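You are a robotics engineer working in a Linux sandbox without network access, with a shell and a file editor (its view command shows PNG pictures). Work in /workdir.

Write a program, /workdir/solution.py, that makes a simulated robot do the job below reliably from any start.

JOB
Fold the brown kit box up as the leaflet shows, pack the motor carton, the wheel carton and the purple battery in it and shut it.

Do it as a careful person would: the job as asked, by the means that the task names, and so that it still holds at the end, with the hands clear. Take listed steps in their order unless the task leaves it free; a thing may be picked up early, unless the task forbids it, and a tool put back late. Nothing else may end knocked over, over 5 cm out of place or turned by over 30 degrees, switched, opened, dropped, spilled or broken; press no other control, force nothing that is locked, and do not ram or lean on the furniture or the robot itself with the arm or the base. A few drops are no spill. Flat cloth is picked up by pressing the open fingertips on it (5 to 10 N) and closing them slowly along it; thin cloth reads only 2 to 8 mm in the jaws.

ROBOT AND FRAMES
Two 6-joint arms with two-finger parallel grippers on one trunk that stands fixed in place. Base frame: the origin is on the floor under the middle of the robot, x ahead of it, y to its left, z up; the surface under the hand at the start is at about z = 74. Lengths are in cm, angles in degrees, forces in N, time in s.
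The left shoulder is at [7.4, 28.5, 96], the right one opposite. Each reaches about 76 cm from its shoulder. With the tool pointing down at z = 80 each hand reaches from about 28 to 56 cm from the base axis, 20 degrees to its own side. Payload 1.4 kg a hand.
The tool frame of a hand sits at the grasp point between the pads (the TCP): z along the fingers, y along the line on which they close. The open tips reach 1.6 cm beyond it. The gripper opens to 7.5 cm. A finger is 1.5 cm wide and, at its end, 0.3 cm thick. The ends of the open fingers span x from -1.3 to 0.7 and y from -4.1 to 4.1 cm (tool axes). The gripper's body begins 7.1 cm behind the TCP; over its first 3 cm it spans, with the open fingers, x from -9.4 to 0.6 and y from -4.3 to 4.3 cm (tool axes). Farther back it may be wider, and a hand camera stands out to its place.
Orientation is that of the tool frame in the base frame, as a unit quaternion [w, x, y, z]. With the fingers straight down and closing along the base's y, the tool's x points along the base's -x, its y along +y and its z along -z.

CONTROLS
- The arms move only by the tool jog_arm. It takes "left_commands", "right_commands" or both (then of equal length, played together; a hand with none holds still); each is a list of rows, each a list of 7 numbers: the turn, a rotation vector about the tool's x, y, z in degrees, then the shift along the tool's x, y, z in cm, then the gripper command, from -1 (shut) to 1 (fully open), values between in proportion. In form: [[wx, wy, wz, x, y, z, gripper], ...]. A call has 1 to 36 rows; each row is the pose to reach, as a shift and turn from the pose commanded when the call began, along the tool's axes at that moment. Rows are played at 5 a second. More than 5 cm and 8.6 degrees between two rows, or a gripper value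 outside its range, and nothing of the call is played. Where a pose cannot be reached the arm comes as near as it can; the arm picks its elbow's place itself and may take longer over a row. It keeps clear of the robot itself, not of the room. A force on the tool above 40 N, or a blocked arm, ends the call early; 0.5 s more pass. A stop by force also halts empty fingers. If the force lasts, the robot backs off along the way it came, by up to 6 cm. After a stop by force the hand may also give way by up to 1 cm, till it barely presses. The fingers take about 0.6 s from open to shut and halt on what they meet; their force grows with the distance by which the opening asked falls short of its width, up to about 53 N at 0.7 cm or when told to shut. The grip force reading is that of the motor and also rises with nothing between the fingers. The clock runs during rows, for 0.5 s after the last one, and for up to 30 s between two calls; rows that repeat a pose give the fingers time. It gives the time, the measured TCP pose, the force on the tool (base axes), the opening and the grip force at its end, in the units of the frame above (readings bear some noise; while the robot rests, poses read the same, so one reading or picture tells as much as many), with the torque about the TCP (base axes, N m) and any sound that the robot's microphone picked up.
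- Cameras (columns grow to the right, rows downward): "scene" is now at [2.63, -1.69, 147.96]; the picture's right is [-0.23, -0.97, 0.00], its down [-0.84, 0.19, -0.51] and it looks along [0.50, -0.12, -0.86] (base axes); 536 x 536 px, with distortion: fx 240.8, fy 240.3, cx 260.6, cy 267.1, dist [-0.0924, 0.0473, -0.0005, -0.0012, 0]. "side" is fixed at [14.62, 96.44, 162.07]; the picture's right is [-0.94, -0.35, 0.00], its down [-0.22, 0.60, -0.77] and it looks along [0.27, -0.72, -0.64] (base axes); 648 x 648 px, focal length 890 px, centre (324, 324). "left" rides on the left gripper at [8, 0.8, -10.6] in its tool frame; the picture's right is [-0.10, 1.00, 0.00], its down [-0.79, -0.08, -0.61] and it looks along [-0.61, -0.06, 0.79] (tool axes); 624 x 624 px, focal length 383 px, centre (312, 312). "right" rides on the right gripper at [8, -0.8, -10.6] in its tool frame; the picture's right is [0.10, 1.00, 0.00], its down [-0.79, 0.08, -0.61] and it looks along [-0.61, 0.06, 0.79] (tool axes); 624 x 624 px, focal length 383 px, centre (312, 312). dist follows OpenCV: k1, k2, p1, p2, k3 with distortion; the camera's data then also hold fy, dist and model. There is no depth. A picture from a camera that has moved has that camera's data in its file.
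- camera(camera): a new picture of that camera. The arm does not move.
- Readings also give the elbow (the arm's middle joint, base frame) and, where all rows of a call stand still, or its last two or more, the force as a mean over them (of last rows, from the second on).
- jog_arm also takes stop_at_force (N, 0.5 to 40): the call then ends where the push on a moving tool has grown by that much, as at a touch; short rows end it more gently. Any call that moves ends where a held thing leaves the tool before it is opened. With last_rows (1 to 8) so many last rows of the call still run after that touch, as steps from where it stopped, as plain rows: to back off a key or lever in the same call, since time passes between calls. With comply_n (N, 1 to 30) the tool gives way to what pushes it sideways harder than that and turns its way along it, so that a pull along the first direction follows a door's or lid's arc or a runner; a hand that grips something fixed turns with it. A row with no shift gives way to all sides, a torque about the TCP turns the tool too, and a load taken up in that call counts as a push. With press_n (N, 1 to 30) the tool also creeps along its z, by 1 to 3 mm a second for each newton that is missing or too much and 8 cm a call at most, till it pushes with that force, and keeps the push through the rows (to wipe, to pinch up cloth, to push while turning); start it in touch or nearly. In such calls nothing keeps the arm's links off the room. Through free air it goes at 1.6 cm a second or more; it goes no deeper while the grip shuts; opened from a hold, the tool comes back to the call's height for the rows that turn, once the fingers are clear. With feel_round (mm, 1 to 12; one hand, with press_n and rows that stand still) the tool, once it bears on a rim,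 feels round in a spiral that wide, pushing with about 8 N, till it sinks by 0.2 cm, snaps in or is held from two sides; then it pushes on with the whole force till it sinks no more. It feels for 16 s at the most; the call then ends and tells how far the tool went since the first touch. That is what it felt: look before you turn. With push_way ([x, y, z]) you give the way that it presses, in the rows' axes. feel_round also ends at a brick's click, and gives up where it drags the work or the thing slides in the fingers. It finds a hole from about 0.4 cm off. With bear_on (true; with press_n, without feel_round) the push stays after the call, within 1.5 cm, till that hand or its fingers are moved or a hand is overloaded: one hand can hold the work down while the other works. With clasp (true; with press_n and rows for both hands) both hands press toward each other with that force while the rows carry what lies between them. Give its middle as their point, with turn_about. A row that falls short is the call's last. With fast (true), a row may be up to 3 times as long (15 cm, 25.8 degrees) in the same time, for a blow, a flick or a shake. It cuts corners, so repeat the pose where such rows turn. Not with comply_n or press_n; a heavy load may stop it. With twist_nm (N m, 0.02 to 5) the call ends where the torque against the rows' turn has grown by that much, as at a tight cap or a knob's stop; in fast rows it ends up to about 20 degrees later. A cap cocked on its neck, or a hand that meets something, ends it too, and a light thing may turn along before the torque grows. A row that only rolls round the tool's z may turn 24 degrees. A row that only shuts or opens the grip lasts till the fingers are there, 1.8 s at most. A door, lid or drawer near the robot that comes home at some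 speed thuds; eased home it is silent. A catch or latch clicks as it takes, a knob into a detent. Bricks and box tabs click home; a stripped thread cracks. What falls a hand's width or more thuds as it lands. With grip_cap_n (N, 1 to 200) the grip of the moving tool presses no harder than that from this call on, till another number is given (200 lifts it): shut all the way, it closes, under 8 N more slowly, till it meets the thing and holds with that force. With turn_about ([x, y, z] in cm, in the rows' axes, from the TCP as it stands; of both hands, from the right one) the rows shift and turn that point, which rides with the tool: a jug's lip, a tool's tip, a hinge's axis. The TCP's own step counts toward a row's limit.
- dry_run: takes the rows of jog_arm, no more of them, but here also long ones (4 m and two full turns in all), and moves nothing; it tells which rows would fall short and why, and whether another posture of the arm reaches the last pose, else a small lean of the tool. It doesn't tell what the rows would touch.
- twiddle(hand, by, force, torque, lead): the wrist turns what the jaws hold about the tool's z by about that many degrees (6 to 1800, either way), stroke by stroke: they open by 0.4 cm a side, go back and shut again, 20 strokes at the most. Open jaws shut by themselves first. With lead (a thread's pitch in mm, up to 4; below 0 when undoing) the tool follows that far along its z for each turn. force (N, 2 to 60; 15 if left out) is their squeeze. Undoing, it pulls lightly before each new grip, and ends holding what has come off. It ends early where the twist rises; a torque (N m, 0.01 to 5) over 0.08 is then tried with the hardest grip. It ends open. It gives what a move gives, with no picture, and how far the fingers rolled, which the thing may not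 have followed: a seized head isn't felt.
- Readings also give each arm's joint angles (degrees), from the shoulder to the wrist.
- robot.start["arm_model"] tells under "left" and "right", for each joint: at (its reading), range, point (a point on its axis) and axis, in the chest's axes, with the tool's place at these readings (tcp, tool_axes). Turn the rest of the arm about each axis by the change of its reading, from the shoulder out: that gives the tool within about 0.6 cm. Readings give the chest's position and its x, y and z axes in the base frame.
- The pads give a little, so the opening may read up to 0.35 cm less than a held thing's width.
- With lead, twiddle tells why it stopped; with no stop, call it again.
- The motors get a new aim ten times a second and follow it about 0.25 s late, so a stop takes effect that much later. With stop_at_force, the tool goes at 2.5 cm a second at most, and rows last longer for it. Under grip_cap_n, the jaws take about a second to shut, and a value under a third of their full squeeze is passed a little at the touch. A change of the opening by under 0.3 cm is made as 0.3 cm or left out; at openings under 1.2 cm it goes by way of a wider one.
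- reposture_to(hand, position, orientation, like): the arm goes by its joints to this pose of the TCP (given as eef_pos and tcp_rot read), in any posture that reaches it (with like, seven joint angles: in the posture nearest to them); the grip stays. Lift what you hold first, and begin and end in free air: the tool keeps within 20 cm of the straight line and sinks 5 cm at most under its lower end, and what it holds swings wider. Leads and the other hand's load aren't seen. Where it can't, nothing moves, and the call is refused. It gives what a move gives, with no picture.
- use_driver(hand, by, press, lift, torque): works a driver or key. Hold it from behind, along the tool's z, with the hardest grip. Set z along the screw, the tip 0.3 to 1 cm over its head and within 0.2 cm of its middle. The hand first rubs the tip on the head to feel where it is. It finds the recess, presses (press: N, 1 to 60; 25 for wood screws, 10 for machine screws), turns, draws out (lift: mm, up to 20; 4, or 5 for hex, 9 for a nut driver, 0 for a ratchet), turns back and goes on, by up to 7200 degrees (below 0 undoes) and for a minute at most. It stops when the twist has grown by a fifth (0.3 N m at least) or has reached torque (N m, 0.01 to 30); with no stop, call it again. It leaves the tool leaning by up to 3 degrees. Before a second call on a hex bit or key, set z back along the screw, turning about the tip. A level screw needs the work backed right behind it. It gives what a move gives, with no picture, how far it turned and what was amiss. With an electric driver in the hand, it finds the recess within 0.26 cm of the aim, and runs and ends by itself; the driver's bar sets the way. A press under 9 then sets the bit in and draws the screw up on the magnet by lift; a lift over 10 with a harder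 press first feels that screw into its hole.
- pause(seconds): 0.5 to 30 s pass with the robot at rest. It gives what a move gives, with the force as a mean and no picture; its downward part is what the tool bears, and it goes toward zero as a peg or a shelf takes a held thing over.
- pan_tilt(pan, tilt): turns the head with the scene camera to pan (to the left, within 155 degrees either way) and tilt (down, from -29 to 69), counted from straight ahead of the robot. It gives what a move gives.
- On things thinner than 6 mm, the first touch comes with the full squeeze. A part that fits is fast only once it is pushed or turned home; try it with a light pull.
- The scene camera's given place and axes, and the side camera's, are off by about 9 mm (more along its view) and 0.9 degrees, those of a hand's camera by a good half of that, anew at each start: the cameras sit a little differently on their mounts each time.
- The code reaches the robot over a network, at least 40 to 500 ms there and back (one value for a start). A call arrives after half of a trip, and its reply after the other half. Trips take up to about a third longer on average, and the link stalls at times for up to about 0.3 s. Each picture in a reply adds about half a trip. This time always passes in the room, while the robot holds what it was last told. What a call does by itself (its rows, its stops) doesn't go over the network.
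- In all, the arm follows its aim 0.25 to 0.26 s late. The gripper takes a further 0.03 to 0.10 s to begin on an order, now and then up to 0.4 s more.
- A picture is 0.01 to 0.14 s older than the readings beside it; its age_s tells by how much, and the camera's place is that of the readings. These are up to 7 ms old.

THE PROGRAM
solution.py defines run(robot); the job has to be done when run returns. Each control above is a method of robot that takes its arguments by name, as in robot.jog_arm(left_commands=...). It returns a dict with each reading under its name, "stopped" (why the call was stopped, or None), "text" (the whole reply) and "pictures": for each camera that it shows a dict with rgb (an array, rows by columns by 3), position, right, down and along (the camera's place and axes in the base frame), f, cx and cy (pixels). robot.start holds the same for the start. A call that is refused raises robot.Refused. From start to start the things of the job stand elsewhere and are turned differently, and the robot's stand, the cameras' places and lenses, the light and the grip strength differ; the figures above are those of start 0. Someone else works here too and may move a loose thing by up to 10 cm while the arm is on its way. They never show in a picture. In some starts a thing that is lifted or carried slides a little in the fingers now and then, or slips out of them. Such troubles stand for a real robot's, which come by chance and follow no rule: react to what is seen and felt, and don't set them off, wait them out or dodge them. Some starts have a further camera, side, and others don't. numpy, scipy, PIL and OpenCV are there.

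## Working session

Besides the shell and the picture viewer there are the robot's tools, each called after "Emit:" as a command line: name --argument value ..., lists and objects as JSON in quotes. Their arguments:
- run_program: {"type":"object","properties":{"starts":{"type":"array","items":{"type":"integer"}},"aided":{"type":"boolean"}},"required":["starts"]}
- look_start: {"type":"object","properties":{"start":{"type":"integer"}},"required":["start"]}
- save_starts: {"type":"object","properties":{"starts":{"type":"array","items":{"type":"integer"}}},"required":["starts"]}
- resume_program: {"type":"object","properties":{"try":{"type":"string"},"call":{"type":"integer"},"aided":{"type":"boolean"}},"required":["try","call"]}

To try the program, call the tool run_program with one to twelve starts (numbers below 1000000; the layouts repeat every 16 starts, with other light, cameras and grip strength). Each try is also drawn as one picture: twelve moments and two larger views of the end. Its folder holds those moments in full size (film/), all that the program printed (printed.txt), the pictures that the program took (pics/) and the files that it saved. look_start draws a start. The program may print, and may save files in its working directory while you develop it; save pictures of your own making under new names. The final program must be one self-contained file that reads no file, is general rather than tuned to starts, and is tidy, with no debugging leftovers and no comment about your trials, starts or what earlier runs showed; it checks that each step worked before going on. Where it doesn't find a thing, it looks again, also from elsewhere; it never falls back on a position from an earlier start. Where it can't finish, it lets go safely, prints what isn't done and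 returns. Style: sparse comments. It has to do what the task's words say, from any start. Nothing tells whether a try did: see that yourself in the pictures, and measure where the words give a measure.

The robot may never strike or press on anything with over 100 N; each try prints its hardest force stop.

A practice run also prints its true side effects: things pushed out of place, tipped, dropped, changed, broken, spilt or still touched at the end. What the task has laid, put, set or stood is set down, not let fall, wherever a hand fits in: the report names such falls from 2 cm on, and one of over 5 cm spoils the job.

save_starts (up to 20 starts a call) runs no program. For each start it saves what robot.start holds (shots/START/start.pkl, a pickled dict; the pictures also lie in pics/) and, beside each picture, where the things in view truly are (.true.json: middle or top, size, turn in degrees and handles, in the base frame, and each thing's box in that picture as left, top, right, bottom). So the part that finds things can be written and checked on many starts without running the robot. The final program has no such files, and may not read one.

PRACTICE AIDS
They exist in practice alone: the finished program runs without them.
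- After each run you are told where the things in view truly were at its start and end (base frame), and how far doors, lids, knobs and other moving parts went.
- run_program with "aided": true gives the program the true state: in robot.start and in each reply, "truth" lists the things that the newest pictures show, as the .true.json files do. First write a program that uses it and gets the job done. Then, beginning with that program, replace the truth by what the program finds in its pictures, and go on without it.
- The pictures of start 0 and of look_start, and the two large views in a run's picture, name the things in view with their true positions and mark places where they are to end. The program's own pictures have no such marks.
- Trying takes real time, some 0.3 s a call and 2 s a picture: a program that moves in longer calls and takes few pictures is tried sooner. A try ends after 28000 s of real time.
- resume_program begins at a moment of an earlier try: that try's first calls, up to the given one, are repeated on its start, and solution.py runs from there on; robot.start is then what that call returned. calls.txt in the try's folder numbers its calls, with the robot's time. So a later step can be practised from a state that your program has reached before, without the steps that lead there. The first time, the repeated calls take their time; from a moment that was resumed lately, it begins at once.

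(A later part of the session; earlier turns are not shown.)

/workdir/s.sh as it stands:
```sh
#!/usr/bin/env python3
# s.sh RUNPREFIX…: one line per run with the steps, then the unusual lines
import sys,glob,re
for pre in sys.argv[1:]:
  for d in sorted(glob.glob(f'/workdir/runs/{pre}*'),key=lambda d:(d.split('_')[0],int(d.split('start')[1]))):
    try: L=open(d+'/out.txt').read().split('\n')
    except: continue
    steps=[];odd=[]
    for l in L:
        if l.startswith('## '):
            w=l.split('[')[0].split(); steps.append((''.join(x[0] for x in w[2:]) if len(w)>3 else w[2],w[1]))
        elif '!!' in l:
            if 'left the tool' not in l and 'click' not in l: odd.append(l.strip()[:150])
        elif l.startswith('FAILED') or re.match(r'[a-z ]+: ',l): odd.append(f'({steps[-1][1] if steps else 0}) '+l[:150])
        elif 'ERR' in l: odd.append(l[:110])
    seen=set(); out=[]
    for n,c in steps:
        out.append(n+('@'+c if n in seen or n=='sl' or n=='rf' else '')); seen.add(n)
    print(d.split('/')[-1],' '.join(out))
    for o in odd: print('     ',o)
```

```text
truly, parts that move: brown kit box front wall turns from 90 (shut) to 0 (open) degrees: -0 at the start, -0.7 to 90.6 on the way, 89.4 at the end; brown kit box wall top turns from 90 (shut) to 0 (open) degrees: -0 at the start, -0 to 97.8 on the way, 83.1 at the end; brown kit box right side turns from 90 (shut) to 0 (open) degrees: 0 at the start, 0 to 149.9 on the way, 89.6 at the end; brown kit box left side turns from 90 (shut) to 0 (open) degrees: 0 at the start, 0 to 148.3 on the way, 89.6 at the end; brown kit box inner wall turns from 90 (shut) to 0 (open) degrees: 0 at the start, 0 to 109.3 on the way, 95.9 at the end; brown kit box right front ear turns from 90 (shut) to 0 (open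) degrees: -0 at the start, -35.9 to 172 on the way, 89.6 at the end; brown kit box left front ear turns from 90 (shut) to 0 (open) degrees: -0 at the start, -28.5 to 169.5 on the way, 89.6 at the end; brown kit box back wall turns from 90 (shut) to 0 (open) degrees: -0 at the start, -0.1 to 90.5 on the way, 87.4 at the end

start 62: the program ran to its end; ended at 1284 s after 482 calls; force stops 0; side effects: none; picture: runs/145_start62/film.png
truly, at the start (base frame, cm): brown kit box middle [49.5, 20.9, 74.1], turned 25.0 degrees; motor carton middle [43.9, -16.2, 75.9], turned 103.0 degrees; brown kit box inside top [49.5, 21.0, 74.3], turned 25.0 degrees; wheel carton middle [51.2, -14.8, 75.6], turned 103.0 degrees; purple battery middle [58.6, -13.3, 75.2], turned 98.0 degrees; brown kit box left side middle [39.0, 16.0, 74.1], turned to 0.0 degrees (shut 90.0, open 0.0); brown kit box left front ear middle [43.8, 5.8, 74.1], turned to -0.0 degrees (shut 90.0, open 0.0); brown kit box left back ear middle [34.4, 26.0, 74.1], turned to 0.0 degrees (shut 90.0, open 0.0); blue parts tray middle [51.2, -14.8, 74.6], turned 101.0 degrees; brown kit box front wall middle [54.2, 10.8, 74.1], turned to -0.0 degrees (shut 90.0, open 0.0); brown kit box wall top middle [55.3, 8.4, 74.1], turned to -0.0 degrees (shut 90.0, open 0.0); brown kit box back wall middle [44.9, 30.9, 74.1], turned to -0.0 degrees (shut 90.0, open 0.0); brown kit box inner wall middle [56.5, 5.9, 74.1], turned to 0.0 degrees (shut 90.0, open 0.0); brown kit box left lid wing middle [30.7, 36.4, 74.1], turned to 0.0 degrees (shut 90.0, open 0.0); brown kit box lid middle [40.5, 40.5, 74.1], turned to -0.0 degrees (shut 90.0, open 0.0); brown kit box right side middle [60.0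, 25.7, 74.1], turned to 0.0 degrees (shut 90.0, open 0.0)
truly, at the end (base frame, cm): brown kit box middle [42.5, 7.9, 74.1], turned 1.0 degrees; motor carton middle [45.5, 8.7, 75.8], turned 90.0 degrees; brown kit box inside top [42.5, 8.1, 74.3], turned 1.0 degrees; wheel carton middle [38.5, 10.8, 75.5], turned -179.0 degrees; purple battery middle [38.8, 4.5, 75.1], turned 90.0 degrees; brown kit box wall top middle [42.6, -0.5, 79.0], turned to 81.7 degrees (shut 90.0, open 0.0); brown kit box left front ear middle [36.3, -0.5, 76.6], turned to 89.6 degrees (shut 90.0, open 0.0); brown kit box lid flap middle [42.6, 0.4, 77.1], turned to 87.4 degrees (shut 90.0, open 0.0); brown kit box front wall middle [42.6, -0.8, 76.6], turned to 89.5 degrees (shut 90.0, open 0.0); brown kit box inner wall middle [42.6, -0.1, 76.7], turned to 97.4 degrees (shut 90.0, open 0.0); brown kit box left back ear middle [36.0, 16.2, 76.6], turned to 89.8 degrees (shut 90.0, open 0.0); brown kit box back wall middle [42.4, 16.7, 76.6], turned to 87.4 degrees (shut 90.0, open 0.0); brown kit box lid middle [42.5, 8.6, 79.0], turned to 92.2 degrees (shut 90.0, open 0.0); brown kit box left lid wing middle [34.0, 8.2, 77.1], turned to 95.0 degrees (shut 90.0, open 0.0); brown kit box right front ear middle [48.8, -0.4, 76.6], turned to 89.6 degrees (shut 90.0, open 0.0); brown kit box left side middle [33.3, 7.8, 76.6], turned to 89.6 degrees (shut 90.0, open 0.0)
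truly, parts that move: brown kit box left side turns from 90 (shut) to 0 (open) degrees: 0 at the start, 0 to 148.2 on the way, 89.6 at the end; brown kit box left front ear turns from 90 (shut) to 0 (open) degrees: -0 at the start, -28.1 to 170.4 on the way, 89.6 at the end; brown kit box left back ear turns from 90 (shut) to 0 (open) degrees: 0 at the start, -28.7 to 172 on the way, 89.8 at the end; brown kit box front wall turns from 90 (shut) to 0 (open) degrees: -0 at the start, -0.1 to 90.6 on the way, 89.5 at the end; brown kit box wall top turns from 90 (shut) to 0 (open) degrees: -0 at the start, -0 to 97.9 on the way, 81.7 at the end; brown kit box back wall turns from 90 (shut) to 0 (open) degrees: -0 at the start, -0.1 to 90.6 on the way, 87.4 at the end; brown kit box inner wall turns from 90 (shut) to 0 (open) degrees: 0 at the start, 0 to 109 on the way, 97.4 at the end; brown kit box left lid wing turns from 90 (shut) to 0 (open) degrees: 0 at the start, 0 to 171.3 on the way, 95 at the end

start 63: the program ran to its end; ended at 1312 s after 504 calls; force stops 0; side effects: none; picture: runs/145_start63/film.png
truly, at the start (base frame, cm): brown kit box middle [44.2, 9.1, 74.1], turned 148.0 degrees; motor carton middle [54.3, -29.5, 75.9], turned -44.0 degrees; brown kit box inside top [44.1, 8.9, 74.3], turned 148.0 degrees; wheel carton middle [48.9, -34.6, 75.6], turned -44.0 degrees; purple battery middle [43.5, -39.8, 75.2], turned -49.0 degrees; brown kit box lid flap middle [27.4, -17.8, 74.1], turned to 0.0 degrees (shut 90.0, open 0.0); brown kit box left lid wing middle [41.5, -15.1, 74.1], turned to 0.0 degrees (shut 90.0, open 0.0); brown kit box lid middle [32.7, -9.3, 74.1], turned to -0.0 degrees (shut 90.0, open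 0.0); brown kit box right back ear middle [28.6, 5.8, 74.1], turned to 0.0 degrees (shut 90.0, open 0.0); brown kit box right lid wing middle [23.6, -3.9, 74.1], turned to 0.0 degrees (shut 90.0, open 0.0); brown kit box back wall middle [38.3, -0.3, 74.1], turned to -0.0 degrees (shut 90.0, open 0.0); brown kit box right side middle [34.4, 15.2, 74.1], turned to 0.0 degrees (shut 90.0, open 0.0); blue parts tray middle [48.9, -34.6, 74.6], turned -46.0 degrees; brown kit box left back ear middle [48.2, -6.4, 74.1], turned to 0.0 degrees (shut 90.0, open 0.0); brown kit box right front ear middle [40.4, 24.7, 74.1], turned to -0.0 degrees (shut 90.0, open 0.0); brown kit box front wall middle [50.1, 18.5, 74.1], turned to -0.0 degrees (shut 90.0, open 0.0)
truly, at the end (base frame, cm): brown kit box middle [41.3, 9.7, 74.1], turned -1.0 degrees; motor carton middle [44.9, 9.5, 75.8], turned 88.0 degrees; brown kit box inside top [41.3, 9.9, 74.3], turned -1.0 degrees; wheel carton middle [37.7, 12.7, 75.5], turned -3.0 degrees; purple battery middle [37.7, 6.1, 75.1], turned 88.0 degrees; brown kit box wall top middle [41.1, 1.4, 79.0], turned to 81.9 degrees (shut 90.0, open 0.0); brown kit box left front ear middle [34.9, 1.6, 76.5], turned to 89.6 degrees (shut 90.0, open 0.0); brown kit box front wall middle [41.1, 1.1, 76.6], turned to 89.5 degrees (shut 90.0, open 0.0); brown kit box inner wall middle [41.1, 1.8, 76.7], turned to 97.1 degrees (shut 90.0, open 0.0); brown kit box lid flap middle [41.1, 2.2, 76.8], turned to 86.6 degrees (shut 90.0, open 0.0); brown kit box left back ear middle [35.1, 18.2, 76.5], turned to 89.5 degrees (shut 90.0, open 0.0); brown kit box back wall middle [41.5, 18.5, 76.6], turned to 87.4 degrees (shut 90.0, open 0.0); brown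 kit box lid middle [41.3, 10.4, 78.9], turned to 93.1 degrees (shut 90.0, open 0.0); brown kit box right front ear middle [47.3, 1.2, 76.6], turned to 89.6 degrees (shut 90.0, open 0.0); brown kit box left lid wing middle [32.8, 10.4, 77.0], turned to 95.1 degrees (shut 90.0, open 0.0); brown kit box left side middle [32.2, 10.0, 76.6], turned to 91.3 degrees (shut 90.0, open 0.0)
truly, parts that move: brown kit box lid flap turns from 90 (shut) to 0 (open) degrees: 0 at the start, -9.2 to 124.7 on the way, 86.6 at the end; brown kit box left lid wing turns from 90 (shut) to 0 (open) degrees: 0 at the start, 0 to 172 on the way, 95.1 at the end; brown kit box lid turns from 90 (shut) to 0 (open) degrees: -0 at the start, -2.9 to 94.4 on the way, 93.1 at the end; brown kit box right back ear turns from 90 (shut) to 0 (open) degrees: 0 at the start, -34.8 to 172 on the way, 89.4 at the end; brown kit box right lid wing turns from 90 (shut) to 0 (open) degrees: 0 at the start, 0 to 171.4 on the way, 94.4 at the end; brown kit box back wall turns from 90 (shut) to 0 (open) degrees: -0 at the start, -0.2 to 90.5 on the way, 87.4 at the end; brown kit box right side turns from 90 (shut) to 0 (open) degrees: 0 at the start, 0 to 149.2 on the way, 89.6 at the end; brown kit box left back ear turns from 90 (shut) to 0 (open) degrees: 0 at the start, -31.2 to 169.1 on the way, 89.5 at the end

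start 68: the program ran to its end; ended at 1185 s after 463 calls; force stops 0; side effects: none; picture: runs/145_start68/film.png
truly, at the start (base frame, cm): brown kit box middle [34.0, 10.4, 74.1], turned -9.0 degrees; motor carton middle [45.7, -20.4, 75.9], turned -107.0 degrees; brown kit box inside top [34.0, 10.6, 74.3], turned -9.0 degrees; wheel carton middle [38.6, -17.9, 75.6], turned -107.0 degrees; purple battery middle [31.5, -15.4, 75.2], turned -112.0 degrees; blue parts tray middle [38.6, -17.9, 74.6], turned -109.0 degrees; brown kit box left side middle [22.5, 12.1, 74.1], turned to 0.0 degrees (shut 90.0, open 0.0); brown kit box back wall middle [35.6, 21.3, 74.1], turned to -0.0 degrees (shut 90.0, open 0.0); brown kit box left back ear middle [24.2, 23.0, 74.1], turned to 0.0 degrees (shut 90.0, open 0.0); brown kit box front wall middle [32.3, -0.6, 74.1], turned to -0.0 degrees (shut 90.0, open 0.0); brown kit box inner wall middle [31.5, -5.9, 74.1], turned to 0.0 degrees (shut 90.0, open 0.0); brown kit box right side middle [45.4, 8.6, 74.1], turned to 0.0 degrees (shut 90.0, open 0.0); brown kit box left front ear middle [20.9, 1.0, 74.1], turned to -0.0 degrees (shut 90.0, open 0.0); brown kit box wall top middle [31.9, -3.3, 74.1], turned to -0.0 degrees (shut 90.0, open 0.0); brown kit box right back ear middle [47.0, 19.5, 74.1], turned to 0.0 degrees (shut 90.0, open 0.0); brown kit box right front ear middle [43.7, -2.5, 74.1], turned to -0.0 degrees (shut 90.0, open 0.0)
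truly, at the end (base frame, cm): brown kit box middle [40.2, 9.0, 74.1], turned -1.0 degrees; motor carton middle [43.8, 9.9, 75.8], turned -91.0 degrees; brown kit box inside top [40.2, 9.2, 74.3], turned -1.0 degrees; wheel carton middle [36.8, 12.0, 75.5], turned -91.0 degrees; purple battery middle [36.7, 6.1, 75.1], turned -91.0 degrees; brown kit box wall top middle [40.1, 0.7, 79.0], turned to 81.0 degrees (shut 90.0, open 0.0); brown kit box left front ear middle [33.9, 0.8, 76.6], turned to 89.6 degrees (shut 90.0, open 0.0); brown kit box lid flap middle [40.1, 1.5, 77.1], turned to 87.3 degrees (shut 90.0, open 0.0); brown kit box front wall middle [40.1, 0.3, 76.6], turned to 89.5 degrees (shut 90.0, open 0.0); brown kit box inner wall middle [40.1, 1.0, 76.7], turned to 98.0 degrees (shut 90.0, open 0.0); brown kit box left back ear middle [33.9, 17.4, 76.6], turned to 89.7 degrees (shut 90.0, open 0.0); brown kit box back wall middle [40.4, 17.8, 76.6], turned to 87.4 degrees (shut 90.0, open 0.0); brown kit box lid middle [40.2, 9.7, 79.0], turned to 92.3 degrees (shut 90.0, open 0.0); brown kit box left lid wing middle [31.7, 9.5, 77.1], turned to 94.8 degrees (shut 90.0, open 0.0); brown kit box right front ear middle [46.4, 0.6, 76.6], turned to 89.6 degrees (shut 90.0, open 0.0); brown kit box left side middle [31.1, 9.1, 76.6], turned to 89.6 degrees (shut 90.0, open 0.0)
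truly, parts that move: brown kit box left side turns from 90 (shut) to 0 (open) degrees: 0 at the start, 0 to 147.7 on the way, 89.6 at the end; brown kit box back wall turns from 90 (shut) to 0 (open) degrees: -0 at the start, -0.1 to 90.6 on the way, 87.4 at the end; brown kit box left back ear turns from 90 (shut) to 0 (open) degrees: 0 at the start, -27.8 to 169.2 on the way, 89.7 at the end; brown kit box front wall turns from 90 (shut) to 0 (open) degrees: -0 at the start, -0.1 to 90.6 on the way, 89.5 at the end; brown kit box inner wall turns from 90 (shut) to 0 (open) degrees: 0 at the start, 0 to 110.7 on the way, 98 at the end; brown kit box right side turns from 90 (shut) to 0 (open) degrees: 0 at the start, 0 to 150.4 on the way, 89.6 at the end; brown kit box left front ear turns from 90 (shut) to 0 (open) degrees: -0 at the start, -27.8 to 170 on the way, 89.6 at the end; brown kit box wall top turns from 90 (shut) to 0 (open) degrees: -0 at the start, -0 to 97.7 on the way, 81 at the end

start 70: the program ran to its end; ended at 1413 s after 519 calls; force stops 1, the hardest at 40 N; side effects: none; picture: runs/145_start70/film.png
truly, at the start (base frame, cm): brown kit box middle [48.2, 13.8, 74.1], turned 9.0 degrees; motor carton middle [59.6, -24.6, 75.9], turned -139.0 degrees; brown kit box inside top [48.1, 13.9, 74.3], turned 9.0 degrees; wheel carton middle [55.0, -18.7, 75.6], turned -139.0 degrees; purple battery middle [50.3, -12.9, 75.2], turned -144.0 degrees; brown kit box left side middle [36.7, 12.0, 74.1], turned to 0.0 degrees (shut 90.0, open 0.0); brown kit box left front ear middle [38.4, 0.9, 74.1], turned to -0.0 degrees (shut 90.0, open 0.0); brown kit box left back ear middle [35.1, 22.9, 74.1], turned to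 0.0 degrees (shut 90.0, open 0.0); brown kit box front wall middle [49.8, 2.8, 74.1], turned to -0.0 degrees (shut 90.0, open 0.0); blue parts tray middle [55.0, -18.7, 74.6], turned -141.0 degrees; brown kit box wall top middle [50.2, 0.1, 74.1], turned to -0.0 degrees (shut 90.0, open 0.0); brown kit box inner wall middle [50.6, -2.6, 74.1], turned to 0.0 degrees (shut 90.0, open 0.0); brown kit box back wall middle [46.5, 24.7, 74.1], turned to -0.0 degrees (shut 90.0, open 0.0); brown kit box left lid wing middle [34.4, 33.9, 74.1], turned to 0.0 degrees (shut 90.0, open 0.0); brown kit box right side middle [59.6, 15.5, 74.1], turned to 0.0 degrees (shut 90.0, open 0.0); brown kit box right front ear middle [61.3, 4.4, 74.1], turned to -0.0 degrees (shut 90.0, open 0.0)
truly, at the end (base frame, cm): brown kit box middle [42.9, 7.9, 74.1], turned -1.0 degrees; motor carton middle [46.3, 9.2, 75.8], turned -90.0 degrees; brown kit box inside top [42.9, 8.1, 74.3], turned -1.0 degrees; wheel carton middle [39.3, 10.7, 75.5], turned -1.0 degrees; purple battery middle [39.2, 5.0, 75.1], turned -90.0 degrees; brown kit box wall top middle [42.8, -0.5, 79.0], turned to 80.8 degrees (shut 90.0, open 0.0); brown kit box left front ear middle [36.5, -0.3, 76.6], turned to 89.6 degrees (shut 90.0, open 0.0); brown kit box front wall middle [42.8, -0.8, 76.6], turned to 89.5 degrees (shut 90.0, open 0.0); brown kit box lid flap middle [42.8, 0.4, 76.9], turned to 86.8 degrees (shut 90.0, open 0.0); brown kit box inner wall middle [42.8, -0.1, 76.7], turned to 98.3 degrees (shut 90.0, open 0.0); brown kit box left back ear middle [36.6, 16.3, 76.6], turned to 89.5 degrees (shut 90.0, open 0.0); brown kit box back wall middle [43.0, 16.7, 76.6], turned to 87.4 degrees (shut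 90.0, open 0.0); brown kit box lid middle [42.9, 8.6, 78.9], turned to 92.8 degrees (shut 90.0, open 0.0); brown kit box right front ear middle [49.0, -0.5, 76.6], turned to 89.6 degrees (shut 90.0, open 0.0); brown kit box left lid wing middle [34.4, 8.4, 77.1], turned to 95.4 degrees (shut 90.0, open 0.0); brown kit box left side middle [33.7, 8.1, 76.6], turned to 89.6 degrees (shut 90.0, open 0.0)
truly, parts that move: brown kit box left side turns from 90 (shut) to 0 (open) degrees: 0 at the start, 0 to 148.6 on the way, 89.6 at the end; brown kit box left front ear turns from 90 (shut) to 0 (open) degrees: -0 at the start, -29.9 to 171.5 on the way, 89.6 at the end; brown kit box left back ear turns from 90 (shut) to 0 (open) degrees: 0 at the start, -30.4 to 170 on the way, 89.5 at the end; brown kit box front wall turns from 90 (shut) to 0 (open) degrees: -0 at the start, -0.1 to 90.6 on the way, 89.5 at the end; brown kit box wall top turns from 90 (shut) to 0 (open) degrees: -0 at the start, -0 to 97.7 on the way, 80.8 at the end; brown kit box inner wall turns from 90 (shut) to 0 (open) degrees: 0 at the start, 0 to 110 on the way, 98.3 at the end; brown kit box back wall turns from 90 (shut) to 0 (open) degrees: -0 at the start, -3.2 to 90.6 on the way, 87.4 at the end; brown kit box left lid wing turns from 90 (shut) to 0 (open) degrees: 0 at the start, 0 to 171.7 on the way, 95.4 at the end

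start 71: the program ran to its end; ended at 1296 s after 458 calls; force stops 1, the hardest at 40 N; side effects: none; picture: runs/145_start71/film.png
truly, at the start (base frame, cm): brown kit box middle [40.4, 7.0, 74.1], turned -10.0 degrees; motor carton middle [48.2, -26.7, 75.9], turned -36.0 degrees; brown kit box inside top [40.4, 7.2, 74.3], turned -10.0 degrees; wheel carton middle [43.6, -32.7, 75.6], turned -36.0 degrees; purple battery middle [39.0, -38.6, 75.2], turned -41.0 degrees; brown kit box left front ear middle [27.0, -2.1, 74.1], turned to -0.0 degrees (shut 90.0, open 0.0); brown kit box left side middle [29.0, 9.0, 74.1], turned to 0.0 degrees (shut 90.0, open 0.0); brown kit box front wall middle [38.4, -3.9, 74.1], turned to -0.0 degrees (shut 90.0, open 0.0); brown kit box wall top middle [38.0, -6.6, 74.1], turned to -0.0 degrees (shut 90.0, open 0.0); brown kit box inner wall middle [37.5, -9.2, 74.1], turned to 0.0 degrees (shut 90.0, open 0.0); brown kit box left back ear middle [30.9, 19.9, 74.1], turned to 0.0 degrees (shut 90.0, open 0.0); brown kit box back wall middle [42.3, 17.9, 74.1], turned to -0.0 degrees (shut 90.0, open 0.0); brown kit box right front ear middle [49.8, -6.0, 74.1], turned to -0.0 degrees (shut 90.0, open 0.0); blue parts tray middle [43.6, -32.7, 74.6], turned -38.0 degrees; brown kit box right side middle [51.8, 5.0, 74.1], turned to 0.0 degrees (shut 90.0, open 0.0); brown kit box left lid wing middle [33.7, 30.5, 74.1], turned to 0.0 degrees (shut 90.0, open 0.0)
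truly, at the end (base frame, cm): brown kit box middle [39.6, 9.2, 74.1], turned -1.0 degrees; motor carton middle [43.2, 9.9, 75.8], turned 89.0 degrees; brown kit box inside top [39.6, 9.4, 74.3], turned -1.0 degrees; wheel carton middle [36.0, 12.6, 75.5], turned -1.0 degrees; purple battery middle [35.5, 6.5, 75.1], turned 89.0 degrees; brown kit box wall top middle [39.4, 0.9, 79.0], turned to 83.5 degrees (shut 90.0, open 0.0); brown kit box left front ear middle [33.1, 1.0, 76.6], turned to 89.6 degrees (shut 90.0, open 0.0); brown kit box lid flap middle [39.4, 1.7, 77.1], turned to 87.5 degrees (shut 90.0, open 0.0); brown kit box front wall middle [39.4, 0.5, 76.6], turned to 89.4 degrees (shut 90.0, open 0.0); brown kit box inner wall middle [39.4, 1.2, 76.7], turned to 95.6 degrees (shut 90.0, open 0.0); brown kit box left back ear middle [33.3, 17.7, 76.6], turned to 90.3 degrees (shut 90.0, open 0.0); brown kit box back wall middle [39.8, 18.0, 76.6], turned to 87.4 degrees (shut 90.0, open 0.0); brown kit box lid middle [39.6, 9.9, 79.0], turned to 92.0 degrees (shut 90.0, open 0.0); brown kit box left lid wing middle [31.1, 9.8, 77.2], turned to 95.0 degrees (shut 90.0, open 0.0); brown kit box right front ear middle [45.6, 0.7, 76.6], turned to 89.6 degrees (shut 90.0, open 0.0); brown kit box left side middle [30.4, 9.4, 76.6], turned to 89.6 degrees (shut 90.0, open 0.0)
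truly, parts that move: brown kit box left front ear turns from 90 (shut) to 0 (open) degrees: -0 at the start, -28.1 to 161.9 on the way, 89.6 at the end; brown kit box left side turns from 90 (shut) to 0 (open) degrees: 0 at the start, 0 to 148.2 on the way, 89.6 at the end; brown kit box front wall turns from 90 (shut) to 0 (open) degrees: -0 at the start, -0.1 to 90.6 on the way, 89.4 at the end; brown kit box wall top turns from 90 (shut) to 0 (open) degrees: -0 at the start, -0 to 98.1 on the way, 83.5 at the end; brown kit box inner wall turns from 90 (shut) to 0 (open) degrees: 0 at the start, 0 to 111.1 on the way, 95.6 at the end; brown kit box left back ear turns from 90 (shut) to 0 (open) degrees: 0 at the start, -28.7 to 169.4 on the way, 90.3 at the end; brown kit box back wall turns from 90 (shut) to 0 (open) degrees: -0 at the start, -3.6 to 90.6 on the way, 87.4 at the end; brown kit box right front ear turns from 90 (shut) to 0 (open) degrees: -0 at the start, -33.4 to 172 on the way, 89.6 at the end

start 82: the program ran to its end; ended at 914 s after 403 calls; force stops 4, the hardest at 40 N; side effects: none; picture: runs/145_start82/film.png
truly, at the start (base frame, cm): brown kit box middle [49.2, 17.0, 74.1], turned 1.0 degrees; motor carton middle [49.7, -8.0, 75.9], turned 0.0 degrees; brown kit box inside top [49.2, 17.2, 74.3], turned 1.0 degrees; wheel carton middle [49.5, -15.5, 75.6], turned 0.0 degrees; purple battery middle [49.3, -23.0, 75.2], turned -5.0 degrees; brown kit box left side middle [37.6, 16.8, 74.1], turned to 0.0 degrees (shut 90.0, open 0.0); brown kit box left front ear middle [37.9, 5.5, 74.1], turned to -0.0 degrees (shut 90.0, open 0.0); brown kit box left back ear middle [37.4, 27.8, 74.1], turned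 to 0.0 degrees (shut 90.0, open 0.0); brown kit box front wall middle [49.5, 6.0, 74.1], turned to -0.0 degrees (shut 90.0, open 0.0); brown kit box wall top middle [49.5, 3.2, 74.1], turned to -0.0 degrees (shut 90.0, open 0.0); brown kit box inner wall middle [49.6, 0.5, 74.1], turned to 0.0 degrees (shut 90.0, open 0.0); brown kit box back wall middle [48.9, 28.1, 74.1], turned to -0.0 degrees (shut 90.0, open 0.0); brown kit box left lid wing middle [38.1, 38.7, 74.1], turned to 0.0 degrees (shut 90.0, open 0.0); brown kit box right side middle [60.8, 17.3, 74.1], turned to 0.0 degrees (shut 90.0, open 0.0); brown kit box right front ear middle [61.0, 6.1, 74.1], turned to -0.0 degrees (shut 90.0, open 0.0); blue parts tray middle [49.5, -15.5, 74.6], turned -2.0 degrees
truly, at the end (base frame, cm): brown kit box middle [41.9, 19.1, 74.1], turned -4.0 degrees; motor carton middle [49.7, -8.0, 75.9], turned 0.0 degrees; brown kit box inside top [41.9, 19.2, 74.3], turned -4.0 degrees; wheel carton middle [49.5, -15.5, 75.6], turned 0.0 degrees; purple battery middle [49.3, -23.0, 75.2], turned -5.0 degrees; brown kit box inner wall middle [41.2, 9.4, 79.8], turned to 62.0 degrees (shut 90.0, open 0.0); brown kit box wall top middle [41.1, 7.4, 78.3], turned to 34.3 degrees (shut 90.0, open 0.0); brown kit box left front ear middle [35.1, 11.2, 76.6], turned to 89.5 degrees (shut 90.0, open 0.0); brown kit box front wall middle [41.2, 8.9, 76.0], turned to 51.3 degrees (shut 90.0, open 0.0); brown kit box left back ear middle [32.7, 30.6, 76.5], turned to -18.1 degrees (shut 90.0, open 0.0); brown kit box left lid wing middle [33.0, 41.7, 74.2], turned to 1.0 degrees (shut 90.0, open 0.0); brown kit box lid middle [43.5, 40.6, 74.2], turned to -1.6 degrees (shut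 90.0, open 0.0); brown kit box left side middle [32.8, 19.7, 76.6], turned to 89.6 degrees (shut 90.0, open 0.0); brown kit box right front ear middle [47.6, 10.2, 76.7], turned to 88.5 degrees (shut 90.0, open 0.0); brown kit box back wall middle [42.7, 30.1, 74.2], turned to 1.3 degrees (shut 90.0, open 0.0); brown kit box lid flap middle [44.2, 50.7, 74.2], turned to 0.2 degrees (shut 90.0, open 0.0)
truly, parts that move: brown kit box left side turns from 90 (shut) to 0 (open) degrees: 0 at the start, 0 to 149.8 on the way, 89.6 at the end; brown kit box left front ear turns from 90 (shut) to 0 (open) degrees: -0 at the start, -35.4 to 166.3 on the way, 89.5 at the end; brown kit box left back ear turns from 90 (shut) to 0 (open) degrees: 0 at the start, -35.9 to 0.3 on the way, -18.1 at the end; brown kit box front wall turns from 90 (shut) to 0 (open) degrees: -0 at the start, -0.1 to 90.6 on the way, 51.3 at the end; brown kit box wall top turns from 90 (shut) to 0 (open) degrees: -0 at the start, -0 to 97.7 on the way, 34.3 at the end; brown kit box inner wall turns from 90 (shut) to 0 (open) degrees: 0 at the start, -0.6 to 110.8 on the way, 62 at the end; brown kit box back wall turns from 90 (shut) to 0 (open) degrees: -0 at the start, -0 to 16.2 on the way, 1.3 at the end; brown kit box left lid wing turns from 90 (shut) to 0 (open) degrees: 0 at the start, 0 to 1.4 on the way, 1 at the end
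```

```bash
cd /workdir; ./s.sh 145 | cut -c1-260; grep -n "^## " runs/145_start82/out.txt | tail -9
```

```text
145_start42 sfs rsr bsr sns rsl bsl ffel ffer sf rf@193 fbe rb fwl fwr pwl pwr rb@336 ff pmc pwc ppb sl@423
145_start48 sfs rsr bsr sns rsl tow bsl ffel ffer sf rf@209 rf@232 fbe rb fwl fwr pwl pwr rb@368 ff pmc pwc ppb sl@453
      !! 221 stopped in row 7 (right hand): the force on the tool passed its limit at 40 N (the readings are from after the stop); the commanded pose is now
      (209) roll front: stopped in row 7 (right hand): the force on the tool passed its limit at 40 N (the readings are from after the stop); the commanded pose i
145_start51 sfs rsr bsr sns rsl bsl ffel ffer sf rf@188 fbe rb fwl fwr pwl pwr rb@329 ff pmc pwc ppb sl@419
145_start53 drag sfs rsr bsr tow sns rsl bsl ffel ffer sf rf@220 fbe rb fwl fwr pwl pwr rb@361 ff mb pmc pwc ppb sl@462
145_start57 drag sfs rsr bsr sns rsl bsl tow ffel ffer sf rf@220 fbe rb fwl fwr pwl pwr rb@361 ff pmc pwc ppb sl@447
145_start61 drag sfs rsr bsr sns rsl bsl ffel ffer sf rf@204 fbe rb fwl fwr pwl pwr rb@342 ff pmc pwc ppb sl@428
145_start62 sfs rsr bsr tow sns rsl bsl tow@148 ffel ffer sf rf@227 fbe rb fwl fwr pwl pwr rb@365 ff mb pmc pwc ppb sl@463
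145_start63 sfs rsr drag bsr sns rsl bsl ffel ffer sf rf@230 fbe fbe@273 rb fwl fwr pwl pwr rb@393 ff pmc pwc ppb sl@485
145_start68 sfs bsr sns rsl bsl tow ffel ffer sf rf@196 fbe rb fwl fwl@281 fwr pwl pwr rb@359 ff pmc pwc ppb sl@444
      (260) fold wing left: the left wing was missed
145_start70 sfs rsr bsr tow sns rsl bsl tow@148 ffel ffer sf rf@225 rf@253 fbe rb fwl fwr pwl pwr rb@400 ff mb pmc pwc ppb sl@500
      !! 242 stopped in row 3 (right hand): the force on the tool passed its limit at 40 N (the readings are from after the stop); the commanded pose is now
      (225) roll front: stopped in row 3 (right hand): the force on the tool passed its limit at 40 N (the readings are from after the stop); the commanded pose i
145_start71 sfs rsr bsr sns rsl bsl ffel ffer sf rf@195 lf fbe rb fwl fwr pwl pwr rb@347 ff pmc pwc ppb sl@439
      !! 207 stopped in row 2 (right hand): the force on the tool passed its limit at 40 N (the readings are from after the stop); the commanded pose is now
      (195) roll front: stopped in row 2 (right hand): the force on the tool passed its limit at 40 N (the readings are from after the stop); the commanded pose i
145_start82 sfs rsr bsr sns rsl bsl tow ffel ffer sf rf@210 tow@233 rf@249 tow@286 ffel@302 ffel@314 rf@336 rf@357 rf@373
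      !! 222 stopped in row 2 (right hand): the force on the tool passed its limit at 40 N (the readings are from after the stop); the commanded pose is now
      (210) roll front: stopped in row 2 (right hand): the force on the tool passed its limit at 40 N (the readings are from after the stop); the commanded pose i
      !! 268 stopped in row 4 (right hand): the force on the tool passed its limit at 40 N (the readings are from after the stop); the commanded pose is now
      (249) roll front: stopped in row 4 (right hand): the force on the tool passed its limit at 40 N (the readings are from after the stop); the commanded pose i
      !! 304 stopped in row 15 (right hand): the force on the tool passed its limit at 40 N (the readings are from after the stop); the commanded pose is no
      (302) fold front ear left: stopped in row 15 (right hand): the force on the tool passed its limit at 40 N (the readings are from after the stop); the comman
      !! 346 stopped in row 5 (left hand): the force on the tool passed its limit at 40 N (the readings are from after the stop); the commanded pose is now 
      (336) roll front: stopped in row 5 (left hand): the force on the tool passed its limit at 40 N (the readings are from after the stop); the commanded pose is
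      (373) FAILED could not roll front ['exp:2169', 'proceed:1971']
61:## 210 roll front
71:## 233 tow [39.5 19.   0. ]
74:## 249 roll front
90:## 286 tow [39.5 19.   0. ]
93:## 302 fold front ear left
97:## 314 fold front ear left
101:## 336 roll front
110:## 357 roll front
115:## 373 roll front
```

```bash
cd /workdir && for r in 48 70 71 82 42 53; do echo "== $r"; awk '/^## .* roll front/{p=1} /^## .* (fold back|tow)/{if(p) exit} p' runs/145_start$r/out.txt | cut -c1-215 | sed 's/(the readings.*//; s/the force on the tool passed its limit at//'; done
```

```text
== 48
## 209 roll front
   !! 213 stopped in row 17 (right hand): the held thing left the tool; the commanded pose is now the measured one
[215 562s] low: box 0.0 0.1 0.1 y-0 t0 | FW 90 WT 98 IW 53 BW 4 LS 90 LFE 90 LBE -14 RS 90 RFE 90 RBE -3 | r 0.7,-7.1,1.5 e 0.7,0.3,1.0 F -0,0,-8 g 2.8/2
[216 564s] low: box 0.0 0.1 0.1 y-0 t0 | FW 90 WT 98 IW 54 BW 4 LS 90 LFE 90 LBE -14 RS 90 RFE 90 RBE -3 | r 0.6,-6.8,0.5 e 0.6,0.3,-0.0 F -0,-0,-13 g 3.1/0
[217 567s] shut: box 0.0 0.1 0.1 y-0 t0 | FW 90 WT 71 IW 109 BW 4 LS 90 LFE 90 LBE -14 RS 89 RFE 90 RBE -3 | r 0.6,-8.1,0.3 e 0.6,0.2,-0.2 F -1,-0,-1 g 0.8/53
[218 570s] seat: box 0.0 0.1 0.1 y-0 t0 | FW 90 WT 74 IW 106 BW 4 LS 90 LFE 90 LBE -14 RS 89 RFE 90 RBE -3 | r 0.6,-8.0,0.5 e 0.6,0.3,0.0 F -1,-1,-14 g 0.9/23
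[220 574s] shut: box 0.1 0.0 0.1 y-0 t0 | FW 90 WT 77 IW 103 BW 4 LS 90 LFE 90 LBE -14 RS 89 RFE 90 RBE -3 | r 0.4,-8.3,2.7 e 0.4,0.0,-0.3 F -1,0,-1 g 0.9/41
   !! 221 heard: click, click
   !! 221 stopped in row 7 (right hand):  40 N 
roll front: stopped in row 7 (right hand):  40 N 
[232 590s] look q 1.46 at [38.9 11.4  0.1] moved [ 0.4 -0.3 -0.1] FW 94 WT 46(TRUE 84) IW 5(TRUE 96) LS 90 LFE 89 LBE -13 RS 88 RFE 88
## 232 roll front
[236 610s] low: box -0.0 0.2 0.1 y-0 t0 | FW 89 WT 84 IW 96 BW 4 LS 90 LFE 90 LBE -14 RS 89 RFE 90 RBE -3 | r 0.0,-7.1,0.3 e 0.0,0.3,-0.2 F 0,-0,-4 g 2.8/3
[237 612s] shut: box -0.0 0.2 0.1 y-0 t0 | FW 90 WT 84 IW 97 BW 4 LS 90 LFE 90 LBE -14 RS 89 RFE 90 RBE -3 | r 0.2,-8.2,0.3 e 0.2,0.1,-0.2 F 0,0,0 g 0.8/53
[238 615s] seat: box -0.0 0.2 0.1 y-0 t0 | FW 90 WT 84 IW 96 BW 4 LS 90 LFE 90 LBE -14 RS 89 RFE 90 RBE -3 | r 0.3,-8.1,0.6 e 0.3,0.2,0.1 F -0,-0,-14 g 0.9/24
[248 632s] look q 1.62 at [38.9 11.4  0.2] moved [-0. -0.  0.] LBE -13
== 70
## 225 roll front
[230 604s] low: box -0.1 -0.1 0.1 y-0 t0 | FW 89 WT 97 IW 60 LS 90 LFE 90 LBE -15 RS 90 RFE 90 | r 0.7,-7.1,0.7 e 0.7,0.3,0.2 F -1,-1,-4 g 2.8/2
[231 606s] shut: box -0.1 -0.1 0.1 y-0 t0 | FW 90 WT 70 IW 108 LS 90 LFE 90 LBE -15 RS 90 RFE 90 | r 0.8,-8.2,0.6 e 0.8,0.1,0.1 F -1,-0,1 g 1.1/50
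[232 609s] seat: box -0.1 -0.2 0.1 y-0 t0 | FW 90 WT 70 IW 109 LS 90 LFE 90 LBE -15 RS 90 RFE 90 | r 0.6,-8.1,0.8 e 0.6,0.2,0.3 F -1,-1,-12 g 1.1/4
[234 614s] shut: box -0.2 -0.4 0.1 y-0 t0 | FW 90 WT 70 IW 109 LS 90 LFE 90 LBE -15 RS 90 RFE 90 | r 0.3,-8.6,2.9 e 0.3,-0.3,-0.1 F -0,1,0 g 1.0/54
[235 617s] seat: box -0.2 -0.5 0.1 y-0 t0 | FW 90 WT 70 IW 109 LS 90 LFE 90 LBE -15 RS 90 RFE 90 | r 0.1,-8.4,0.5 e 0.1,-0.1,0.0 F -0,-0,-13 g 1.1/10
[237 622s] shut: box -0.2 -0.5 0.1 y-0 t0 | FW 90 WT 70 IW 109 LS 90 LFE 90 LBE -15 RS 90 RFE 90 | r 0.4,-8.7,2.6 e 0.4,-0.4,-0.4 F -0,1,-0 g 1.0/55
[238 625s] seat: box -0.2 -0.6 0.1 y-0 t0 | FW 90 WT 69 IW 109 LS 90 LFE 90 LBE -15 RS 90 RFE 90 | r 0.3,-8.5,0.6 e 0.3,-0.2,0.1 F -0,0,-13 g 1.1/10
[240 630s] shut: box -0.2 -0.8 0.1 y-0 t0 | FW 90 WT 70 IW 110 LS 90 LFE 90 LBE -15 RS 90 RFE 90 | r 0.4,-8.9,2.9 e 0.4,-0.6,-0.1 F -0,1,0 g 0.9/55
[241 634s] seat: box -0.2 -0.8 0.1 y-0 t0 | FW 90 WT 70 IW 109 LS 90 LFE 90 LBE -15 RS 90 RFE 90 | r 0.4,-8.7,1.1 e 0.4,-0.4,0.6 F -0,0,-14 g 1.1/13
   !! 242 stopped in row 3 (right hand):  40 N 
roll front: stopped in row 3 (right hand):  40 N 
[253 649s] look q 1.37 at [42.5 14.9 -0.6] moved [-0.2 -1.  -0.9] FW 92 WT 51(TRUE 70) IW 3(TRUE 108) LS 90 LFE 89 LBE -15 RS 89 RFE 88
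## 253 roll front
[257 668s] low: box -0.1 -0.0 0.1 y-0 t0 | FW 90 WT 70 IW 108 LS 90 LFE 90 LBE -15 RS 90 RFE 90 | r -0.1,-7.4,0.5 e -0.1,-0.0,-0.0 F 0,0,-7 g 2.9/0
[258 671s] shut: box -0.2 -0.3 0.2 y-0 t0 | FW 90 WT 71 IW 109 LS 90 LFE 90 LBE -15 RS 90 RFE 90 | r -0.1,-8.6,0.6 e -0.1,-0.3,0.1 F -0,-0,3 g 0.9/55
[259 674s] seat: box -0.2 -0.3 0.1 y-0 t0 | FW 90 WT 70 IW 109 LS 90 LFE 90 LBE -15 RS 90 RFE 90 | r -0.0,-8.3,0.8 e -0.0,0.0,0.3 F -0,-0,-12 g 1.0/14
[261 679s] shut: box -0.2 -0.3 0.1 y-0 t0 | FW 90 WT 70 IW 109 LS 90 LFE 90 LBE -15 RS 90 RFE 90 | r 0.5,-8.5,3.2 e 0.5,-0.2,0.2 F -0,1,-0 g 0.9/45
[262 682s] seat: box -0.2 -0.3 0.1 y-0 t0 | FW 90 WT 70 IW 109 LS 90 LFE 90 LBE -15 RS 90 RFE 90 | r 0.0,-8.3,0.6 e 0.0,0.0,0.1 F -0,-0,-13 g 1.0/11
[264 687s] shut: box -0.2 -0.3 0.1 y-0 t0 | FW 90 WT 70 IW 109 LS 90 LFE 90 LBE -15 RS 90 RFE 90 | r 0.3,-8.5,3.0 e 0.3,-0.2,-0.0 F -0,0,0 g 0.9/45
[265 690s] seat: box -0.2 -0.3 0.1 y-0 t0 | FW 90 WT 70 IW 105 LS 90 LFE 90 LBE -15 RS 90 RFE 90 | r 0.2,-8.2,2.2 e 0.2,0.1,1.7 F 0,1,-17 g 1.1/21
[267 695s] shut: box -0.2 -0.5 0.1 y-0 t0 | FW 90 WT 70 IW 109 LS 90 LFE 90 LBE -15 RS 90 RFE 90 | r 0.2,-8.7,3.0 e 0.2,-0.4,0.0 F -0,0,0 g 0.9/55
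[268 698s] seat: box -0.2 -0.6 0.1 y-0 t0 | FW 90 WT 76 IW 104 LS 90 LFE 90 LBE -15 RS 90 RFE 90 | r -0.1,-8.6,0.6 e -0.1,-0.3,0.1 F 0,0,-16 g 1.0/7
[270 703s] shut: box -0.2 -0.6 0.1 y-0 t0 | FW 90 WT 78 IW 103 LS 90 LFE 90 LBE -15 RS 90 RFE 90 | r 0.4,-8.8,2.8 e 0.4,-0.5,-0.2 F -0,1,-2 g 0.9/54
   !! 271 heard: click, click
[271 706s] seat: box -0.2 -0.7 0.1 y-0 t0 | FW 90 WT 80 IW 100 LS 90 LFE 90 LBE -15 RS 90 RFE 90 | r -0.1,-8.7,0.5 e -0.1,-0.4,0.0 F -0,0,-15 g 1.0/8
[281 723s] look q 1.55 at [42.4 14.3 -1.1] moved [-0.1 -0.6 -0.5] LBE -14
== 71
## 195 roll front
   !! 200 stopped in row 4 (right hand): the held thing left the tool; the commanded pose is now the measured one
[201 558s] low: box -0.2 0.0 0.1 y-1 t0 | FW 90 WT 98 IW 58 LS 90 LFE 90 LBE -14 RS 90 RFE 90 | r 0.4,-7.3,0.8 e 0.4,0.1,0.3 F -1,-0,-5 g 2.7/3
[202 560s] shut: box -0.1 0.1 0.1 y-1 t0 | FW 90 WT 69 IW 111 LS 90 LFE 90 LBE -14 RS 90 RFE 90 | r 0.5,-8.2,0.9 e 0.5,0.1,0.4 F -1,0,-2 g 0.9/31
[203 564s] seat: box -0.1 -0.0 0.1 y-1 t0 | FW 90 WT 76 IW 103 LS 90 LFE 90 LBE -14 RS 90 RFE 90 | r 0.6,-8.1,0.4 e 0.6,0.2,-0.1 F -1,-0,-13 g 1.0/13
[205 568s] shut: box -0.1 -0.0 0.1 y-1 t0 | FW 90 WT 78 IW 102 LS 90 LFE 90 LBE -14 RS 90 RFE 90 | r 0.3,-8.3,2.7 e 0.3,-0.0,-0.3 F -1,0,-1 g 0.8/58
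[206 572s] seat: box -0.1 -0.0 0.1 y-1 t0 | FW 90 WT 78 IW 102 LS 90 LFE 90 LBE -14 RS 90 RFE 90 | r 0.3,-8.1,2.9 e 0.3,0.2,2.4 F 1,1,-21 g 0.9/58
   !! 207 stopped in row 2 (right hand):  40 N 
roll front: stopped in row 2 (right hand):  40 N 
[217 586s] look q 1.59 at [38.3 11.7  0.9] moved [ 0.1 -0.  -0. ] LBE -13
## 217 lock front
[220 600s] shut: box -0.1 0.1 0.2 y-1 t0 | WT 78 IW 102 LBE -14 LLW 4 | r -0.1,-8.2,3.2 e -0.1,0.1,-0.0 F -0,-0,1 g 0.9/60
   !! 221 heard: click, click
[221 603s] seat: box -0.2 -0.3 0.1 y-1 t0 | LBE -14 LLW 4 | r -0.5,-8.4,0.3 e -0.5,-0.1,-0.2 F 0,-0,-14 g 1.1/8
[229 617s] look q 1.59 at [38.4 11.6  0.9] moved [ 0.  -0.1 -0. ] LBE -14
== 82
## 210 roll front
   !! 215 stopped in row 5 (right hand): the held thing left the tool; the commanded pose is now the measured one
[216 522s] low: box -0.1 0.1 0.1 y-1 t0 | FW 89 WT 97 IW 60 LS 90 LFE 90 LBE -18 RS 90 RFE 90 RBE -3 | r 0.3,-7.2,0.6 e 0.3,0.2,0.1 F -0,-0,-4 g 2.8/1
[217 525s] shut: box 0.0 0.0 0.1 y-1 t0 | FW 90 WT 70 IW 108 LS 90 LFE 90 LBE -18 RS 90 RFE 90 RBE -3 | r 0.4,-8.2,0.3 e 0.4,0.1,-0.2 F -0,0,-1 g 1.1/52
[218 528s] seat: box 0.0 0.0 0.1 y-1 t0 | FW 90 WT 70 IW 109 LS 90 LFE 90 LBE -18 RS 90 RFE 90 RBE -3 | r 0.5,-8.2,0.6 e 0.5,0.1,0.1 F -1,-1,-11 g 1.2/5
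[220 532s] shut: box 0.0 -0.2 0.1 y-1 t0 | FW 90 WT 70 IW 108 LS 90 LFE 90 LBE -18 RS 90 RFE 90 RBE -3 | r 0.2,-8.5,2.5 e 0.2,-0.2,-0.5 F -0,-0,2 g 1.0/58
[221 535s] seat: box 0.0 -0.2 0.1 y-1 t0 | FW 90 WT 70 IW 109 LS 90 LFE 90 LBE -18 RS 90 RFE 90 RBE -3 | r 0.1,-8.5,2.5 e 0.1,-0.2,2.0 F 1,1,-17 g 1.0/54
   !! 222 stopped in row 2 (right hand):  40 N 
roll front: stopped in row 2 (right hand):  40 N 
[233 548s] look q 1.47 at [39.8 18.2 -1.8] moved [-0.1 -0.8 -1.6] FW 93 WT 49(TRUE 70) IW 4(TRUE 109) LS 90 LFE 89 LBE -18 RS 89 RFE 89
== 42
## 193 roll front
   !! 197 stopped in row 23 (right hand): the held thing left the tool; the commanded pose is now the measured one
[199 504s] low: box -0.0 0.1 0.1 y0 t0 | FW 90 WT 98 IW 58 BW 3 LS 90 LFE 90 LBE -18 RS 90 RFE 90 | r 0.3,-7.3,1.1 e 0.3,0.1,0.6 F -0,0,-7 g 2.6/5
[200 506s] shut: box 0.1 0.2 0.1 y0 t0 | FW 90 WT 70 IW 110 BW 3 LS 90 LFE 90 LBE -18 RS 89 RFE 90 | r 0.4,-8.3,1.1 e 0.4,0.0,0.6 F -0,1,-3 g 0.9/40
[201 509s] seat: box 0.1 0.2 0.1 y0 t0 | FW 90 WT 70 IW 109 BW 3 LS 90 LFE 90 LBE -18 RS 89 RFE 90 | r 0.6,-8.2,0.6 e 0.6,0.1,0.1 F -1,-0,-13 g 1.0/10
[203 514s] shut: box 0.1 -0.0 0.2 y0 t0 | FW 90 WT 78 IW 103 BW 3 LS 90 LFE 90 LBE -18 RS 89 RFE 90 | r 0.3,-8.4,2.4 e 0.3,-0.1,-0.6 F -0,-0,2 g 0.9/38
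   !! 204 heard: click, click
[204 517s] seat: box 0.1 -0.0 0.1 y0 t0 | FW 90 WT 84 IW 96 BW 3 LS 90 LFE 90 LBE -18 RS 89 RFE 90 | r 0.3,-8.4,0.5 e 0.3,-0.1,0.0 F -0,0,-14 g 1.0/0
[216 534s] look q 1.60 at [39.6 12.2 -1.5] moved [ 0.1 -0.2 -0.1] LBE -17
== 53
## 220 roll front
[225 630s] low: box -0.3 0.3 0.1 y0 t0 | FW 90 WT 98 IW 58 LS 90 LFE 90 LBE -15 RS 90 RFE 91 | r 0.5,-6.8,0.9 e 0.5,0.6,0.4 F -1,-1,-5 g 2.7/1
[226 632s] shut: box -0.3 0.2 0.1 y0 t0 | FW 90 WT 71 IW 109 LS 90 LFE 90 LBE -15 RS 90 RFE 90 | r 0.7,-8.0,0.9 e 0.7,0.3,0.4 F -1,-0,0 g 0.9/56
[227 635s] seat: box -0.3 0.1 0.1 y0 t0 | FW 90 WT 72 IW 108 LS 90 LFE 90 LBE -15 RS 90 RFE 90 | r 0.3,-7.8,0.4 e 0.3,0.5,-0.1 F 0,-0,-14 g 0.9/56
[229 641s] shut: box -0.3 -0.1 0.1 y0 t0 | FW 90 WT 77 IW 103 LS 90 LFE 90 LBE -15 RS 90 RFE 90 | r -0.2,-8.4,2.4 e -0.2,-0.1,-0.6 F -0,-0,2 g 0.9/54
   !! 230 heard: click, click
[230 644s] seat: box -0.2 -0.1 0.1 y0 t0 | FW 90 WT 81 IW 98 LS 90 LFE 90 LBE -15 RS 90 RFE 90 | r 0.2,-8.0,0.3 e 0.2,0.3,-0.2 F 0,-0,-14 g 1.0/12
[240 663s] look q 1.64 at [43.9 11.4  1.4] moved [ 0.  -0.2  0. ] LBE -13
```

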